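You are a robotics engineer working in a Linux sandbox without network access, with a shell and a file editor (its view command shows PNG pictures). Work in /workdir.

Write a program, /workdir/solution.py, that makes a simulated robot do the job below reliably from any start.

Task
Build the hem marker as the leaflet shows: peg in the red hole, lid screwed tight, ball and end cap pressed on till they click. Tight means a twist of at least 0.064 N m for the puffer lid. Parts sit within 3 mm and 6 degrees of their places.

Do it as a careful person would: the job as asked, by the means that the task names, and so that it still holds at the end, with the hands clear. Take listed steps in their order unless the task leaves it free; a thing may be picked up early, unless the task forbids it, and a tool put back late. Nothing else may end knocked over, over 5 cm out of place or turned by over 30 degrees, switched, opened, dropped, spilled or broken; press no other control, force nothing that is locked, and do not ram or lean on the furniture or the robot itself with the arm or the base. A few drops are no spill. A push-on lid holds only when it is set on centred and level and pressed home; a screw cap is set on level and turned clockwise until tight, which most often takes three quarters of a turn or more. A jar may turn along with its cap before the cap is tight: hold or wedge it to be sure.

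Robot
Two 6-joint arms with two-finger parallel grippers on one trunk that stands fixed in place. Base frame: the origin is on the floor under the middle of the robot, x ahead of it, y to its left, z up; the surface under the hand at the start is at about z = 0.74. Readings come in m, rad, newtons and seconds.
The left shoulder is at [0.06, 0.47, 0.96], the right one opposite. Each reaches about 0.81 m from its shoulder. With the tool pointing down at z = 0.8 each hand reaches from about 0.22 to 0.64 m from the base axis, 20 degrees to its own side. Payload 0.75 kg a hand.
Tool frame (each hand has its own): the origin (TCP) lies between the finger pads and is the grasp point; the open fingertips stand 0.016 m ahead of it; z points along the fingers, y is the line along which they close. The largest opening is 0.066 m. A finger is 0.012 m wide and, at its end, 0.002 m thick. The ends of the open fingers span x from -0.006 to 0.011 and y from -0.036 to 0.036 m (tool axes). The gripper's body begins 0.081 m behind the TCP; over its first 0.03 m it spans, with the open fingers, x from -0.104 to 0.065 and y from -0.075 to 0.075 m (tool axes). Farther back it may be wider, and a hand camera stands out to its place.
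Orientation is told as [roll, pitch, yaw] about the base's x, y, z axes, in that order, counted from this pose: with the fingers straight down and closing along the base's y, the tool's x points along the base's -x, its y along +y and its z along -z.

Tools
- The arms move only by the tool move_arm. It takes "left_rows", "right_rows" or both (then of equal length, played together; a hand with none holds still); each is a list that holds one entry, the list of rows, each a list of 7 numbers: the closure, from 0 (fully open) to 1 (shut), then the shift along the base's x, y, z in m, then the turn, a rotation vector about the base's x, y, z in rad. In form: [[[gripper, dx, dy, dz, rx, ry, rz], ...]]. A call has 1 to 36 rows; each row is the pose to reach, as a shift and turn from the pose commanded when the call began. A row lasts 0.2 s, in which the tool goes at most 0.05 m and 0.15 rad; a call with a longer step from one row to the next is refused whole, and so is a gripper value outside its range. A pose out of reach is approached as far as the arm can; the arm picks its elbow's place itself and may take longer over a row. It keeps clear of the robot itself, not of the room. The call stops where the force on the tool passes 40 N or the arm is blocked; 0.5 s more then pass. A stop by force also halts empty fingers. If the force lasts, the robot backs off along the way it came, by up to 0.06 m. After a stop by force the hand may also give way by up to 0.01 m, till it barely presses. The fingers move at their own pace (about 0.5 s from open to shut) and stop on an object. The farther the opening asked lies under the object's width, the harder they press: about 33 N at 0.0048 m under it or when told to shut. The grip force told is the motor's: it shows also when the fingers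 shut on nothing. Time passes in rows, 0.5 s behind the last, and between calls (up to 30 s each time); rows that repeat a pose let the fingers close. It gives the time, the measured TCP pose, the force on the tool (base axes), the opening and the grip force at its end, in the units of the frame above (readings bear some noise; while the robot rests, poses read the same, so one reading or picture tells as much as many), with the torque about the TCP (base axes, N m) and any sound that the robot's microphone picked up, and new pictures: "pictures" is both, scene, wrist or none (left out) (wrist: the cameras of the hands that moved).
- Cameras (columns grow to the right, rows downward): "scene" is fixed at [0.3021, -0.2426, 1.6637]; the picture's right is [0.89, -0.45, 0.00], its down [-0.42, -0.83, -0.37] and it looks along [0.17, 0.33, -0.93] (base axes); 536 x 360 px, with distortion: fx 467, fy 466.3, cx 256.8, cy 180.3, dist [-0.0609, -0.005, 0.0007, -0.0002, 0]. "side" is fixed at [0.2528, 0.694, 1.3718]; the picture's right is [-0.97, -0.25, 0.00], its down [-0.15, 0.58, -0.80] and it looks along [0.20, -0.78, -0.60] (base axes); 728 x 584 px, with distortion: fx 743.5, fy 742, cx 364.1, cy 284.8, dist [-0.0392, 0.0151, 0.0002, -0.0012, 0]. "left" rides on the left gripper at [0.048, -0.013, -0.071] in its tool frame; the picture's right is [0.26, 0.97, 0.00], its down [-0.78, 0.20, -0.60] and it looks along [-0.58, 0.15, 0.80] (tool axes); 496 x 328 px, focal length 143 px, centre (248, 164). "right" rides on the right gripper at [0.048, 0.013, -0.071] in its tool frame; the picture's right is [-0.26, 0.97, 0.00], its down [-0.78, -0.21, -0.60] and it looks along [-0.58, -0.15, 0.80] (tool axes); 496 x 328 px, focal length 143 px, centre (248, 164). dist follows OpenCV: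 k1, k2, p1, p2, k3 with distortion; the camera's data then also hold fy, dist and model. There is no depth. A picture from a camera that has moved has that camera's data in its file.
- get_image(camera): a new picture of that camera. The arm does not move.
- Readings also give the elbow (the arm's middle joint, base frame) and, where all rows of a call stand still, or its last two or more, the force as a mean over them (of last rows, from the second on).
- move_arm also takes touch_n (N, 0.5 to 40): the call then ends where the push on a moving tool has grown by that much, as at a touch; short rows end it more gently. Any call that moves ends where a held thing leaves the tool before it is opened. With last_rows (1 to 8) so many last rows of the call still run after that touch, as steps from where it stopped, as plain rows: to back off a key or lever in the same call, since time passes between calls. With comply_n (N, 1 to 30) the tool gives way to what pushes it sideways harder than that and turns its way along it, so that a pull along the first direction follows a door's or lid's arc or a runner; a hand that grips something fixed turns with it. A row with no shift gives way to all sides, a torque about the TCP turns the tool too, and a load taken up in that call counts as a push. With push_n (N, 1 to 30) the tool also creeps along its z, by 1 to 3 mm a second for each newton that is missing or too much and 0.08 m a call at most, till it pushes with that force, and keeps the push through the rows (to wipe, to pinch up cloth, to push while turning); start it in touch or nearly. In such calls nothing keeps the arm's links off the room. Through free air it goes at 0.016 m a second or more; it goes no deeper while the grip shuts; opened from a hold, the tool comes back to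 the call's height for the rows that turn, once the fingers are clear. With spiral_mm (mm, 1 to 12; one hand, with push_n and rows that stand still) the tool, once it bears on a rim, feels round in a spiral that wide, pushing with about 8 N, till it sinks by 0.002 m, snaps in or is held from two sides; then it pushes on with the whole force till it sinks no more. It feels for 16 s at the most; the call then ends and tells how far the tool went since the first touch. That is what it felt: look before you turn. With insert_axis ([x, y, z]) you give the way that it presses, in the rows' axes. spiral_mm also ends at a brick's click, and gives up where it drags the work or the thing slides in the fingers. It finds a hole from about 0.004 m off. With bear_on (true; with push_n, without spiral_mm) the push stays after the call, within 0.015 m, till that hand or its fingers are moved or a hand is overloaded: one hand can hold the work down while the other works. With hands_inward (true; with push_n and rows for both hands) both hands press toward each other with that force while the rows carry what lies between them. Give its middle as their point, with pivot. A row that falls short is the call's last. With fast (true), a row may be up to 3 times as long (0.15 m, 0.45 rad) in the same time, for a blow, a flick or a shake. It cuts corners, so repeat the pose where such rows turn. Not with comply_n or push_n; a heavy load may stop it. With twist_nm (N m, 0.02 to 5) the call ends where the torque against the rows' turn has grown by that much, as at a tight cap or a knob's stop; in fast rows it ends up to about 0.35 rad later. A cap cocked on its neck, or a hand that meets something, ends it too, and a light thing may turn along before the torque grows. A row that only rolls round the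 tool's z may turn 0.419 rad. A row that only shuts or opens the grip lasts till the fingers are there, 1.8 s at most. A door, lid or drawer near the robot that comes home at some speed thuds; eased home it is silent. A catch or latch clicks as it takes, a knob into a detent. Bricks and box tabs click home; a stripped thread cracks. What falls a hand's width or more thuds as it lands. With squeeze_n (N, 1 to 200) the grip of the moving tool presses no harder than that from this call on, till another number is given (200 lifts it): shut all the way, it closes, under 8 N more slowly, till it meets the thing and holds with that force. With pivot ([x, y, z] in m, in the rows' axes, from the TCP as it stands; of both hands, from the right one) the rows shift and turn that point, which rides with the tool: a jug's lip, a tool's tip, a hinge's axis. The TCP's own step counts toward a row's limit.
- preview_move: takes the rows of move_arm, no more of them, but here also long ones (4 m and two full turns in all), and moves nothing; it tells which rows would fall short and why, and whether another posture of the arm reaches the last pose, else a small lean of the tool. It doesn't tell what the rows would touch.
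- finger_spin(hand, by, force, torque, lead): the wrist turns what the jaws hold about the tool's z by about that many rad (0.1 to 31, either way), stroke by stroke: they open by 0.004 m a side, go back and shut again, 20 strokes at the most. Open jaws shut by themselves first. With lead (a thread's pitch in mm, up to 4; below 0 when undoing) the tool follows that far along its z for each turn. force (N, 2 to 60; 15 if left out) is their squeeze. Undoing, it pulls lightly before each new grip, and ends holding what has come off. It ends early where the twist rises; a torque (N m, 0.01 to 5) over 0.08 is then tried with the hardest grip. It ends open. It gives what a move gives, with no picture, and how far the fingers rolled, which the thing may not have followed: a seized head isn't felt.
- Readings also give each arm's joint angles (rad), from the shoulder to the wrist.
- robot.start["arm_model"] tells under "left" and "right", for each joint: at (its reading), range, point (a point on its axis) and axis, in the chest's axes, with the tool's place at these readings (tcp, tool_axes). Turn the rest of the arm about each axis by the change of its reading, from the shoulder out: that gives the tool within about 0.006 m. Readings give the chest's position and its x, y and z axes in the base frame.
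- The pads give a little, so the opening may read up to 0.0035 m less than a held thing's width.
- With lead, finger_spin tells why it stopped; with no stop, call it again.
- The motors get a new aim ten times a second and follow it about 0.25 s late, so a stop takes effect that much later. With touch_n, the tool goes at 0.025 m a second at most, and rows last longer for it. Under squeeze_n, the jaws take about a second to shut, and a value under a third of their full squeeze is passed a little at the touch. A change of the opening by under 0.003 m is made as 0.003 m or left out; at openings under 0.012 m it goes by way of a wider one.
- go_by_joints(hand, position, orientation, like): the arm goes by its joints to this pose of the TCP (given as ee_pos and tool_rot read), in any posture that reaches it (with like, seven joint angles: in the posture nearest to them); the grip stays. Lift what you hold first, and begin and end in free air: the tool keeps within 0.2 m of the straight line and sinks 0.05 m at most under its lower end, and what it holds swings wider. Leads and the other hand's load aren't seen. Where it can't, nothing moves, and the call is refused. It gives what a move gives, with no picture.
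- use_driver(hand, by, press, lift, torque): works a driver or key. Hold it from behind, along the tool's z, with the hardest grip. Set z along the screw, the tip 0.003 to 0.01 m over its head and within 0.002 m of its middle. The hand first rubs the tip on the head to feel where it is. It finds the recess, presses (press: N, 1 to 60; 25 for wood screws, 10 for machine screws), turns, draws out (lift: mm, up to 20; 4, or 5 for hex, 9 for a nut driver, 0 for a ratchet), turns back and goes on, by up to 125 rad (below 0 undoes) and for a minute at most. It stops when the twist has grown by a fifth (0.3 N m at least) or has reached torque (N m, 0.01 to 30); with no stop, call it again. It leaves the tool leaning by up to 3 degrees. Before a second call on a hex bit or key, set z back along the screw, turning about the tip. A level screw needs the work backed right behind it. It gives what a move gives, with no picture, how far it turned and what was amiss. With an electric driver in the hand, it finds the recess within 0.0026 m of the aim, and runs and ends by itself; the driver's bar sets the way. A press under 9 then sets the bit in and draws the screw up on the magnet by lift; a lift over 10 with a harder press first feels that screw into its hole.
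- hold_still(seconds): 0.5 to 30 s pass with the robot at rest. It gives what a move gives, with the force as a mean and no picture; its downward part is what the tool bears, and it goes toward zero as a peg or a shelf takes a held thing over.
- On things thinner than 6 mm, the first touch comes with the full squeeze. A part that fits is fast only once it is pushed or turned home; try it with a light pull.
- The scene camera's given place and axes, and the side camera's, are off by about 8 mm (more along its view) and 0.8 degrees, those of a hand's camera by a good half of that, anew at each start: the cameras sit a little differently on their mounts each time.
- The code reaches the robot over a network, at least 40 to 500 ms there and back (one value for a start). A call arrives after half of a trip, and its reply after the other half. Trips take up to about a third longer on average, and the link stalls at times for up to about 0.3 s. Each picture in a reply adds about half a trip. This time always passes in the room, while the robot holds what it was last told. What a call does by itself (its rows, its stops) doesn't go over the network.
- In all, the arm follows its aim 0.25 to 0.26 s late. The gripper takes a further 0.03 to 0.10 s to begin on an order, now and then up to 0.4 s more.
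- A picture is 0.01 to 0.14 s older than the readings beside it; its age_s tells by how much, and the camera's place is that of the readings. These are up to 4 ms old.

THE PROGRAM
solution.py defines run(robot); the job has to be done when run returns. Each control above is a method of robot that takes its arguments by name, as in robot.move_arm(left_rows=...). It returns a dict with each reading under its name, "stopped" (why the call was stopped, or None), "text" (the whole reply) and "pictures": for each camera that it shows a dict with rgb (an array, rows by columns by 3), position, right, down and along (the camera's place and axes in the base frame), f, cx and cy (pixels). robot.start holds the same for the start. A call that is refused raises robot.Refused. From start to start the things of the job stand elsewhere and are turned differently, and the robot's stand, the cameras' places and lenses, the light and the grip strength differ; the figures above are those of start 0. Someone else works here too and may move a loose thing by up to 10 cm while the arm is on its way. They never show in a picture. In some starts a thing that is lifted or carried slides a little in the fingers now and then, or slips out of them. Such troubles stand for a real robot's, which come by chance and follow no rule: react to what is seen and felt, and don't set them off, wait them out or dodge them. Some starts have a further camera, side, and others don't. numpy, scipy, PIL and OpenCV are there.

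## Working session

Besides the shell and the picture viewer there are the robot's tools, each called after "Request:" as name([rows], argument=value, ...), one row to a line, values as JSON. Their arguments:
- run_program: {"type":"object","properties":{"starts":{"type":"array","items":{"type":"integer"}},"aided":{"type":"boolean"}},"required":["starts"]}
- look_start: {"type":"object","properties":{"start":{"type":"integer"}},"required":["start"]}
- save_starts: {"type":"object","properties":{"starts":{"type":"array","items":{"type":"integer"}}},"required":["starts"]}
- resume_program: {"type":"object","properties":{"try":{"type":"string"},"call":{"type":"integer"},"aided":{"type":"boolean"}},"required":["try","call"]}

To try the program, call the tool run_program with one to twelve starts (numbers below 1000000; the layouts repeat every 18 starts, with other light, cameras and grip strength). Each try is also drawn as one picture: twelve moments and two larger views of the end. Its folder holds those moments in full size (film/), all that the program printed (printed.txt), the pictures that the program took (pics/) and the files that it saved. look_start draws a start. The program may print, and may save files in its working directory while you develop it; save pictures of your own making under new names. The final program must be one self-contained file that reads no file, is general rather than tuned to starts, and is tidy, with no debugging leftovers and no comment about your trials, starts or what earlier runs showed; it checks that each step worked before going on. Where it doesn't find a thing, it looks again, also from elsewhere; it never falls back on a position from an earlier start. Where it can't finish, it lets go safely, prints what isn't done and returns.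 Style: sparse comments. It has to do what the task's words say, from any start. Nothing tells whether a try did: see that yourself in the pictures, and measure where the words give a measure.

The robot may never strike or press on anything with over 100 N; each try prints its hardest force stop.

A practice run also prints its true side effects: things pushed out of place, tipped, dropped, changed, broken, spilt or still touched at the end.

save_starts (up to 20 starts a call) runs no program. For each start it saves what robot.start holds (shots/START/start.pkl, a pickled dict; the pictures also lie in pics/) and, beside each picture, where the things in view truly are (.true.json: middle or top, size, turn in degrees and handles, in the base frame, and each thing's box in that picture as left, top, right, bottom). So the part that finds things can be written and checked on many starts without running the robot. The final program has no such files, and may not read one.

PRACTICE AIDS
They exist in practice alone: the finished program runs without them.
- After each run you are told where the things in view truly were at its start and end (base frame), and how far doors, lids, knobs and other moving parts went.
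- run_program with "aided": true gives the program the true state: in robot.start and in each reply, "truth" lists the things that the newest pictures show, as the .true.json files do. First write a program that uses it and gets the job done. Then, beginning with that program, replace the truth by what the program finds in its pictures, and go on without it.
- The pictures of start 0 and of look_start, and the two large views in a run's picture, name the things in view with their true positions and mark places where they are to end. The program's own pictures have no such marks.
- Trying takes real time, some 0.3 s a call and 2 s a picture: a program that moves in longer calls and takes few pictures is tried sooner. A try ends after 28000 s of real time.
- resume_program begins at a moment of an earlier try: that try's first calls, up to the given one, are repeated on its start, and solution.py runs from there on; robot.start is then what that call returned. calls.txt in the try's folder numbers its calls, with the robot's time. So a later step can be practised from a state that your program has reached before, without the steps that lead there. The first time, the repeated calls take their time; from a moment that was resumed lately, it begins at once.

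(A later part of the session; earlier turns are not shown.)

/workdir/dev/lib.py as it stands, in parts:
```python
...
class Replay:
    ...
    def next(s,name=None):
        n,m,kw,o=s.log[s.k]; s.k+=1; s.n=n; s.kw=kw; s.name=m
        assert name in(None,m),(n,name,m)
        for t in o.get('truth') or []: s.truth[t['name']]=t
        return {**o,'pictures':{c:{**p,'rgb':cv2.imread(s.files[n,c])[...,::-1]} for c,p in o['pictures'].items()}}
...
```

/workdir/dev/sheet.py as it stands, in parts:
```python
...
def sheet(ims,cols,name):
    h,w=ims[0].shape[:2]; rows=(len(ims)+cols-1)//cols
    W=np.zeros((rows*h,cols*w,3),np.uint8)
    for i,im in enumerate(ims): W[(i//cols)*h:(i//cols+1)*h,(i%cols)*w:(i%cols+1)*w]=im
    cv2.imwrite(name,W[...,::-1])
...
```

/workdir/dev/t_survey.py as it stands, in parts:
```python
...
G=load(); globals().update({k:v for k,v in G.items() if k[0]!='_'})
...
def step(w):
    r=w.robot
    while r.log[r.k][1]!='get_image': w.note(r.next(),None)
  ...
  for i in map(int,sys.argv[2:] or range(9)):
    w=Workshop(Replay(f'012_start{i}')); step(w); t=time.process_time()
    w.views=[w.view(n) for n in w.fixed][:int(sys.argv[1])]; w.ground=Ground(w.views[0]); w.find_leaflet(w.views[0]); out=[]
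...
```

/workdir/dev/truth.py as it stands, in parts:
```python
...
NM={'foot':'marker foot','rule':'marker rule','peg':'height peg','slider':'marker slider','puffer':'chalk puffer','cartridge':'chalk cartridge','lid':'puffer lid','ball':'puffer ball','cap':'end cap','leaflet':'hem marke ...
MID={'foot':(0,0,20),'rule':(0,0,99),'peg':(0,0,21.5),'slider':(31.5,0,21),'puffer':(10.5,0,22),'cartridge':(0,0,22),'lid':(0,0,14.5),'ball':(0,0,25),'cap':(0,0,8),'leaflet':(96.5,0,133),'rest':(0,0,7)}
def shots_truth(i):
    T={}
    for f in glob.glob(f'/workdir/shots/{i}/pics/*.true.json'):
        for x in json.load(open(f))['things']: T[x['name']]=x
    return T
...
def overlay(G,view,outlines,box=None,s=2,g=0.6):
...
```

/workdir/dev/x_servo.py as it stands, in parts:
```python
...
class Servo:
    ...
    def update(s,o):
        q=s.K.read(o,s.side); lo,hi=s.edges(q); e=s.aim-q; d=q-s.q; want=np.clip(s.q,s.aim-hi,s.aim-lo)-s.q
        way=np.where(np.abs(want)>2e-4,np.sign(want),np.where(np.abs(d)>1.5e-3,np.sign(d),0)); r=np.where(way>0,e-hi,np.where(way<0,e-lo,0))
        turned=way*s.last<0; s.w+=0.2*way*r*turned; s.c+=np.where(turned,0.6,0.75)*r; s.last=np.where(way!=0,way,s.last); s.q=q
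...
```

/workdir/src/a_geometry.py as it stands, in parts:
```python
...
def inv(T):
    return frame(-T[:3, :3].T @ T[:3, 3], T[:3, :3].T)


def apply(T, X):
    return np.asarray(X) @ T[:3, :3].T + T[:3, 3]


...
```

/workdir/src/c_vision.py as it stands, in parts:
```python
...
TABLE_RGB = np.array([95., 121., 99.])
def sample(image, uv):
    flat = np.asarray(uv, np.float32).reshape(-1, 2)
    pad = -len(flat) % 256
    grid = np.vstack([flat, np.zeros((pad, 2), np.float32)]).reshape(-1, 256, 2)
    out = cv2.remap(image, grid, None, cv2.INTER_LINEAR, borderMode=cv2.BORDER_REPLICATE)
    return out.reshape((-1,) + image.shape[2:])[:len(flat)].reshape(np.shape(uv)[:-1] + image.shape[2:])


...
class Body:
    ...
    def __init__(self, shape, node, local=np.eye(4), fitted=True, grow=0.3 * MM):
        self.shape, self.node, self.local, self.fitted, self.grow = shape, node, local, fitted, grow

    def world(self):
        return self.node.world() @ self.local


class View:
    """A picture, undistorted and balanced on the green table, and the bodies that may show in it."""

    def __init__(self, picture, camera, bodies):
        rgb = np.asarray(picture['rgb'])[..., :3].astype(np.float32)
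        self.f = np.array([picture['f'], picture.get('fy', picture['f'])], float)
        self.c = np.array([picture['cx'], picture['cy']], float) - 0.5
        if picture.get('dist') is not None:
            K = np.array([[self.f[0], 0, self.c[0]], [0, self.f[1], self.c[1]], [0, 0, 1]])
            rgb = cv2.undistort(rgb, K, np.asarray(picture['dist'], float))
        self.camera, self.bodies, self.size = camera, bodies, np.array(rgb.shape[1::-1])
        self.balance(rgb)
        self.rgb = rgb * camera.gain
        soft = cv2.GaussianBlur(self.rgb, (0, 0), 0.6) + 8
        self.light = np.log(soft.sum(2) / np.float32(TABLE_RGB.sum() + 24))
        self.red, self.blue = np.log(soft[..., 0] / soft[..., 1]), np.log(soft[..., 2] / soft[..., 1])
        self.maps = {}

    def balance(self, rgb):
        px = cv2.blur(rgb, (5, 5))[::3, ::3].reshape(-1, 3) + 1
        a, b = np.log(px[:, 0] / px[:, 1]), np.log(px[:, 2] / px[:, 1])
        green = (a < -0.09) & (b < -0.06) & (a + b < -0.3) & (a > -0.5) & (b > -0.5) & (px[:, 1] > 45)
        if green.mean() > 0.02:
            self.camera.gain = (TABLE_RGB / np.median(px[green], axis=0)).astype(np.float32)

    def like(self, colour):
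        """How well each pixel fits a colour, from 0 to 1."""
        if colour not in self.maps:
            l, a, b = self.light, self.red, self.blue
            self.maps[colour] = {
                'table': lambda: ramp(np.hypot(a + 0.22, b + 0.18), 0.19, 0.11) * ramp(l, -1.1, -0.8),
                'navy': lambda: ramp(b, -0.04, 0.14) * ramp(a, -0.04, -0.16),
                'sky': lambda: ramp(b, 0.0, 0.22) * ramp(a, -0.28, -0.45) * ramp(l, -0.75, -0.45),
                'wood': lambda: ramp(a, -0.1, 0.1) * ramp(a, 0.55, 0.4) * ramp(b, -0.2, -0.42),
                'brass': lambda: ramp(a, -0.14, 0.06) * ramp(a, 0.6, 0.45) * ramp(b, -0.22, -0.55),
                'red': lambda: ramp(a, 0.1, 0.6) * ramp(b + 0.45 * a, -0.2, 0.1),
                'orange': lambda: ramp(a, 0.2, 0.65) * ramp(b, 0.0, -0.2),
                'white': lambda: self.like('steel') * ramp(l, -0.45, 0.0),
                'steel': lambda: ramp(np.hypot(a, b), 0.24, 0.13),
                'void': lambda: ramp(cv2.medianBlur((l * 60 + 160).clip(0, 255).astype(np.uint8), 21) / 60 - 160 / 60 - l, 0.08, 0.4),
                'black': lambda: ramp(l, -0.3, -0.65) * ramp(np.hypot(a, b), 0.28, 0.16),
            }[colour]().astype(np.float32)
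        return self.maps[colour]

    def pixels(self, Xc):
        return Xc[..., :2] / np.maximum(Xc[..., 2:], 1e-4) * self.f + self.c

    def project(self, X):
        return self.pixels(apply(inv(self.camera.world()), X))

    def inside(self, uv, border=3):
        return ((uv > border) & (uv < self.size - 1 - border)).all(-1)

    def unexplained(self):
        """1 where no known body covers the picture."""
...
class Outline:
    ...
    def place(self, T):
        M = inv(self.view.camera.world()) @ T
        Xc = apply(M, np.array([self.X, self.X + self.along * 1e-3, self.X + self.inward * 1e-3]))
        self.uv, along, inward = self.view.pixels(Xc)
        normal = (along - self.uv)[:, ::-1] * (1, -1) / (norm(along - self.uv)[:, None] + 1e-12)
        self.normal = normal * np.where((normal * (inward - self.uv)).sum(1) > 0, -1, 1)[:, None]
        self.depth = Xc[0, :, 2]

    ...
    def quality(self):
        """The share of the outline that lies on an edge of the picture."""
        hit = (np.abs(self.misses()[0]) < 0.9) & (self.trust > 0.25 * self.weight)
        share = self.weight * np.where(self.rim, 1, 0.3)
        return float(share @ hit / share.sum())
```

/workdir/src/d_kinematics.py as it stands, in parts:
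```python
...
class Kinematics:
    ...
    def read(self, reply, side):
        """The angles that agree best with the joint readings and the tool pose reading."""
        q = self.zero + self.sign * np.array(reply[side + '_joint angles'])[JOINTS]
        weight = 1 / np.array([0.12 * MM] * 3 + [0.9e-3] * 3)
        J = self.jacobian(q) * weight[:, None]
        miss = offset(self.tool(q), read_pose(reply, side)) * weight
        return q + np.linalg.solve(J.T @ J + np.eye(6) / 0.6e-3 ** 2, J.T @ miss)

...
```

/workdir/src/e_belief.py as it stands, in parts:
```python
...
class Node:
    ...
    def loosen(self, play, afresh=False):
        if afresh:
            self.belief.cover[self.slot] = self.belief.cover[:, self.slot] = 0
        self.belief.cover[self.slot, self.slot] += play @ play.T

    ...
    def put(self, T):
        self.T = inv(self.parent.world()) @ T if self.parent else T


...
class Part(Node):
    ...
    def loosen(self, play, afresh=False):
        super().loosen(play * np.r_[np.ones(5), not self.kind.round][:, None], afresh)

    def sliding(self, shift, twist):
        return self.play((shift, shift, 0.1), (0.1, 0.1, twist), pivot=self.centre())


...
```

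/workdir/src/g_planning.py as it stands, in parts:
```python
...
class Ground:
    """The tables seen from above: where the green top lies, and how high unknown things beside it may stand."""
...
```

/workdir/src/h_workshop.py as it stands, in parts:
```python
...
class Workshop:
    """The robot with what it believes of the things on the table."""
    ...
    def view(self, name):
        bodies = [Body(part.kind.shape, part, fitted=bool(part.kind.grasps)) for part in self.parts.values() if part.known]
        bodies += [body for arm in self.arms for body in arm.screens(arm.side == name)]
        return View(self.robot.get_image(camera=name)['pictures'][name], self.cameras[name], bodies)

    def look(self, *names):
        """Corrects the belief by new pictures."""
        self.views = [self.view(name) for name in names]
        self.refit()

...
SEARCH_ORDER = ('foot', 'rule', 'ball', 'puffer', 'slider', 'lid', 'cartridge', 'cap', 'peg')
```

View /workdir/v/a.png

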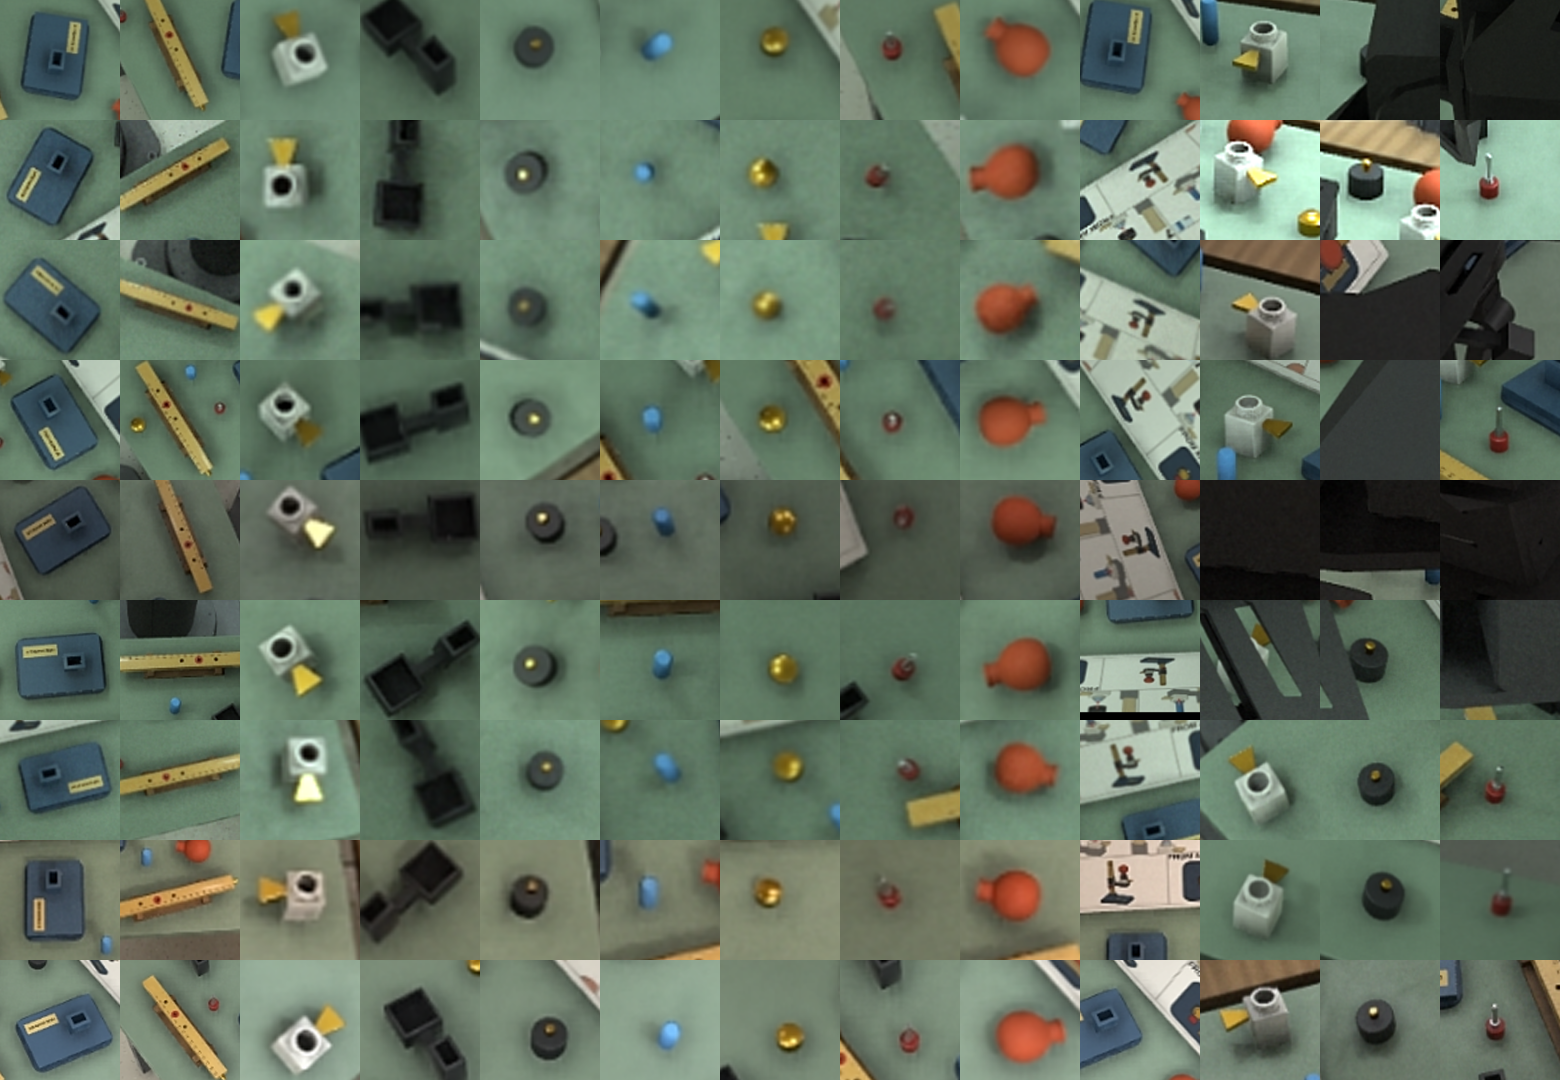

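```bash
cd /workdir; python3 - <<'E'
s=open('src/c_vision.py').read()
s=s.replace("def __init__(self, picture, camera, bodies):","def __init__(self, picture, camera, bodies, table):")
i=s.index("        self.balance(rgb)\n"); j=s.index("    def like(self")
s=s[:i]+'''        Xc = apply(inv(camera.world()), table)
        uv = self.pixels(Xc)
        u, v = uv[self.inside(uv) & (Xc[:, 2] > 0.03)].astype(int).T
        bare = rgb[v, u][self.unexplained()[v, u] > 0]
        if len(bare) > 150:
            camera.gain = (TABLE_RGB / np.median(bare + 1, axis=0)).astype(np.float32)
        self.rgb = rgb * camera.gain
        soft = cv2.GaussianBlur(self.rgb, (0, 0), 0.6) + 8
        self.light = np.log(soft.sum(2) / np.float32(TABLE_RGB.sum() + 24))
        self.red, self.blue = np.log(soft[..., 0] / soft[..., 1]), np.log(soft[..., 2] / soft[..., 1])
        self.maps = {}

'''+s[j:]
open('src/c_vision.py','w').write(s)
s=open('src/h_workshop.py').read()
s=s.replace("""        return View(self.robot.get_image(camera=name)['pictures'][name], self.cameras[name], bodies)
""","""        table = self.ground.GRID[self.ground.green][::7] if self.ground else Ground.GRID[95:140:2, 175:275:2].reshape(-1, 3)
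        return View(self.robot.get_image(camera=name)['pictures'][name], self.cameras[name], bodies, table)
""")
open('src/h_workshop.py','w').write(s)
E
cd dev; cat >> truth.py <<'E'
def truepose(G,n,t):
    turn,frame=G['turn'],G['frame']; R=turn([0,0,np.radians(t['yaw'])])
    if n=='rule': R=R@turn([-np.pi/2,0,0])
    if n=='ball': R=R@turn([np.pi/2,0,0])@turn([np.radians(20),0,0])
    T=frame(np.array(t['centre'])-R@np.array(MID[n])*1e-3,R)
    if n=='ball': T=frame(np.array(t['centre'])*[1,1,0]+[0,0,0.7603]-R@np.array([0,0,.031])+R[:,2]*[.006,.006,0],R)
    if n not in('rule','ball'): T[2,3]=0.74
    return T
E
cat > t.py <<'E'
from t_survey import *
S={}; ims=[]
for i in range(9):
    w=Workshop(Replay(f'012_start{i}')); step(w); T=shots_truth(i); T.update(w.robot.truth)
    for n in SEARCH_ORDER:
        p=w.parts[n]; p.known=True; p.put(truepose(G,n,T[NM[n]])); p.loosen(p.sliding(1,1))
    def take(kind):
        for v in w.views:
            C=v.camera.world(); eye=C[:3,3]
            for o in w.outlines:
                if o.view is not v: continue
                o.place(o.body.world()); F=np.dstack([v.red,v.blue,v.light]); d=1.6
                for k,pc in enumerate(o.shape):
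                    m=o.rim&(o.piece==k)
                    if m.sum()>5 and o.quality()>0.6: S.setdefault((o.body.node.name,pc.colour,kind),[]).append(sample(F,o.uv[m]-o.normal[m]*(d if pc.radius>0.007 and k!=2 else 0.8)))
                m=o.rim&(o.piece==0); S.setdefault(('out','table',kind),[]).append(sample(F,o.uv[m]+o.normal[m]*2.5))
            if NM['leaflet'] in T and kind=='fix':
                uv=v.project(np.array(T[NM['leaflet']]['centre'])+np.c_[np.full(50,-0.085),np.linspace(-.19,.19,50),np.full(50,-0.115)]); S.setdefault(('leaf','white',kind),[]).append(sample(F,uv[v.inside(uv)]))
    w.look('scene'); take('fix'); w.robot.next(); q=[]
    for a in w.arms:
        for k in range(6):
            step(w); w.look(a.side); q.append(np.mean([o.quality() for o in w.outlines]))
            if k>=2: take('hand')
            if k==4 and a.side=='left': ims.append(overlay(G,w.views[0],w.outlines,s=1.2)[::-1,::-1])
    print(i,np.array(q),a.camera.gain)
for k in sorted(S):
    x=np.vstack(S[k]); print(k,len(x),*np.percentile(x,(10,50,90),axis=0).T)
sheet(ims,3,'/workdir/v/a.png')
E
python3 t.py
```

```text
0 [0.78 0.78 0.88 0.91 0.85 0.96 0.63 0.7  0.63 0.9  0.88 0.93] [0.9  0.95 0.91]Traceback (most recent call last):
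  File "/workdir/dev/t.py", line 23, in <module>
    if k>=2: take('hand')
             ~~~~^^^^^^^^
  File "/workdir/dev/t.py", line 16, in take
    m=o.rim&(o.piece==0); S.setdefault(('out','table',kind),[]).append(sample(F,o.uv[m]+o.normal[m]*2.5))
                                                                       ~~~~~~^^^^^^^^^^^^^^^^^^^^^^^^^^^
  File "/workdir/src/c_vision.py", line 12, in sample
    out = cv2.remap(image, grid, None, cv2.INTER_LINEAR, borderMode=cv2.BORDER_REPLICATE)
cv2.error: OpenCV(4.12.0) /io/opencv/modules/imgproc/src/imgwarp.cpp:1703: error: (-215:Assertion failed) !_map1.empty() in function 'remap'
```

View /workdir/v/a.png

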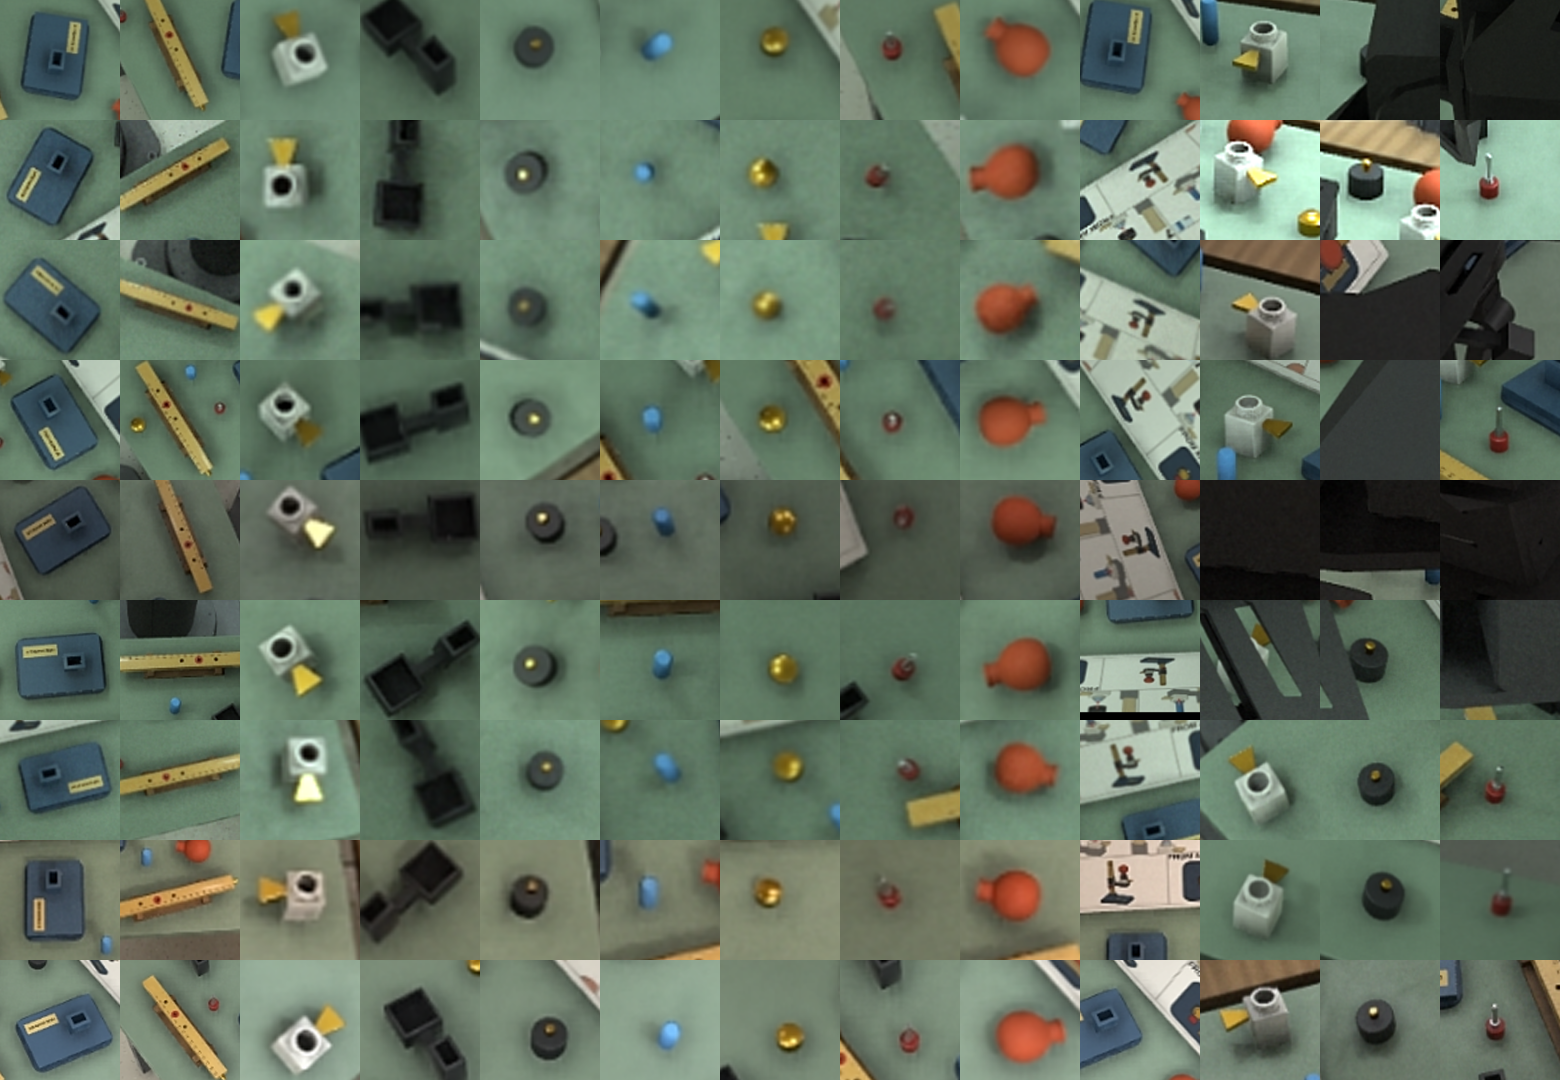

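```bash
cd /workdir; sed -i 's/    pad = -len(flat) % 256/    pad = 256 - len(flat) % 256/' src/c_vision.py; cd dev; python3 t.py
```

```text
0 [0.78 0.78 0.88 0.91 0.85 0.96 0.63 0.7  0.63 0.9  0.88 0.93] [0.9  0.95 0.91]
1 [0.89 0.94 0.94 0.9  0.98 0.87 0.96 0.96 0.92 0.91 0.96 0.93] [1.03 1.12 1.04]
2 [0.81 0.85 0.85 0.89 0.9  0.89 0.85 0.84 0.89 0.94 0.96 0.96] [0.86 0.97 0.93]
3 [0.87 0.86 0.88 0.93 0.9  0.87 0.94 0.94 0.94 0.91 0.92 0.94] [1.03 1.15 1.11]
4 [0.85 0.85 0.81 0.89 0.93 0.88 0.95 0.95 0.94 0.94 0.91 0.93] [1.07 1.22 1.19]
5 [0.86 0.89 0.87 0.9  0.93 0.96 0.94 0.95 0.95 0.92 0.95 0.92] [0.83 0.93 0.88]
6 [0.74 0.79 0.83 0.89 0.88 0.9  0.9  0.92 0.86 0.94 0.91 0.92] [1.06 1.12 1.05]
7 [0.9  0.9  0.82 0.83 0.96 0.91 0.88 0.93 0.94 0.85 0.84 0.88] [0.78 0.9  0.88]
8 [0.88 0.86 0.85 0.82 0.87 0.92 0.69 0.92 0.89 0.9  0.9  0.9 ] [0.75 0.82 0.77]
('ball', 'orange', 'fix') 640 [0.21 0.52 0.59] [-0.43 -0.37 -0.27] [-0.6  -0.29 -0.13]
('ball', 'orange', 'hand') 3188 [0.03 0.53 0.65] [-0.45 -0.38 -0.21] [-0.88 -0.37 -0.12]
('cap', 'brass', 'fix') 234 [0.03 0.07 0.13] [-0.98 -0.8  -0.66] [-0.54 -0.29  0.13]
('cap', 'brass', 'hand') 1413 [-0.04  0.06  0.13] [-1.04 -0.83 -0.64] [-1.01 -0.47 -0.  ]
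('cartridge', 'sky', 'fix') 258 [-0.51 -0.48 -0.45] [0.13 0.18 0.21] [-0.55  0.04  0.24]
('cartridge', 'sky', 'hand') 1827 [-0.54 -0.49 -0.43] [0.08 0.19 0.23] [-0.9  -0.25  0.24]
('foot', 'navy', 'fix') 1495 [-0.34 -0.31 -0.28] [0.06 0.09 0.13] [-0.71 -0.44 -0.3 ]
('foot', 'navy', 'hand') 8080 [-0.37 -0.32 -0.26] [0.02 0.09 0.15] [-0.98 -0.5  -0.24]
('foot', 'wood', 'fix') 255 [-0.05 -0.02 -0.01] [-0.37 -0.35 -0.26] [0.13 0.23 0.35]
('foot', 'wood', 'hand') 1651 [-0.04 -0.01  0.01] [-0.42 -0.38 -0.26] [0.12 0.24 0.35]
('leaf', 'white', 'fix') 350 [-0.21 -0.09 -0.07] [-0.13 -0.09  0.05] [-0.68  0.35  0.49]
('lid', 'black', 'fix') 310 [-0.17 -0.14 -0.12] [-0.16 -0.1  -0.07] [-1.11 -0.59 -0.35]
('lid', 'black', 'hand') 1738 [-0.23 -0.16 -0.09] [-0.25 -0.13 -0.07] [-1.47 -0.9  -0.54]
('lid', 'brass', 'fix') 73 [-0.06 -0.02  0.05] [-0.47 -0.38 -0.28] [-0.44  0.07  0.45]
('lid', 'brass', 'hand') 440 [-0.08  0.05  0.11] [-0.67 -0.47 -0.27] [-1.02 -0.27  0.12]
('out', 'table', 'fix') 3493 [-0.23 -0.21 -0.09] [-0.26 -0.18 -0.16] [-0.48 -0.19 -0.  ]
('out', 'table', 'hand') 21220 [-0.23 -0.21  0.02] [-0.28 -0.19 -0.16] [-0.61 -0.2   0.  ]
('peg', 'red', 'fix') 221 [0.1  0.32 0.52] [-0.2  -0.15 -0.12] [-0.7  -0.53 -0.3 ]
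('peg', 'red', 'hand') 1230 [0.18 0.48 0.68] [-0.27 -0.18 -0.11] [-1.11 -0.7  -0.37]
('peg', 'steel', 'fix') 144 [-0.16  0.06  0.2 ] [-0.17 -0.14 -0.09] [-0.47 -0.27  0.02]
('peg', 'steel', 'hand') 1070 [-0.19 -0.11  0.15] [-0.19 -0.13 -0.08] [-0.51 -0.27  0.21]
('puffer', 'brass', 'fix') 141 [-0.11  0.05  0.1 ] [-0.88 -0.64 -0.34] [-0.24  0.13  0.8 ]
('puffer', 'brass', 'hand') 932 [-0.05  0.07  0.13] [-0.96 -0.76 -0.39] [-0.54 -0.17  0.37]
('puffer', 'white', 'fix') 388 [-0.13 -0.1  -0.09] [-0.15 -0.1  -0.08] [-0.28  0.19  0.45]
('puffer', 'white', 'hand') 2682 [-0.15 -0.1  -0.08] [-0.17 -0.1  -0.08] [-0.39  0.22  0.56]
('rule', 'brass', 'fix') 86 [-0.08 -0.06  0.05] [-0.56 -0.43 -0.38] [-0.24 -0.05  0.19]
('rule', 'brass', 'hand') 401 [-0.06 -0.01  0.11] [-0.81 -0.5  -0.38] [-0.58 -0.27  0.16]
('rule', 'red', 'fix') 144 [0.34 0.43 0.5 ] [-0.61 -0.54 -0.46] [-0.41 -0.31 -0.21]
('rule', 'red', 'hand') 714 [0.25 0.38 0.57] [-0.64 -0.47 -0.27] [-0.47 -0.15  0.07]
('rule', 'wood', 'fix') 819 [0.03 0.08 0.11] [-0.57 -0.51 -0.42] [0.01 0.12 0.24]
('rule', 'wood', 'hand') 5301 [0.03 0.08 0.11] [-0.6  -0.51 -0.41] [-0.36  0.07  0.27]
('slider', 'black', 'fix') 582 [-0.2  -0.15 -0.11] [-0.15 -0.11 -0.08] [-1.38 -1.02 -0.84]
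('slider', 'black', 'hand') 4210 [-0.21 -0.16 -0.11] [-0.19 -0.12 -0.07] [-1.42 -1.   -0.69]
```

```bash
cd /workdir && ls && wc -l src/*.py dev/*.py
```

```text
dev
old
pics
runs
shots
solution.py
src
start0
v
   236 src/a_geometry.py
   148 src/b_shapes.py
   236 src/c_vision.py
    84 src/d_kinematics.py
   210 src/e_belief.py
   113 src/f_arm.py
   114 src/g_planning.py
   237 src/h_workshop.py
    35 dev/base0.py
     5 dev/build.py
    46 dev/fitfinger.py
    71 dev/fitparts.py
    10 dev/fric.py
    13 dev/fric2.py
    16 dev/fric3.py
    18 dev/fric4.py
    15 dev/hands.py
    28 dev/hands2.py
    21 dev/hull.py
    24 dev/kin0.py
    79 dev/lib.py
    28 dev/mv0.py
    31 dev/params.py
     5 dev/servo.py
    25 dev/sheet.py
    28 dev/t.py
    21 dev/t_survey.py
    17 dev/topdown.py
    38 dev/tri.py
    32 dev/truth.py
    15 dev/x_collect.py
    39 dev/x_fric.py
    11 dev/x_rec.py
    27 dev/x_rep.py
    59 dev/x_servo.py
  2135 total
```

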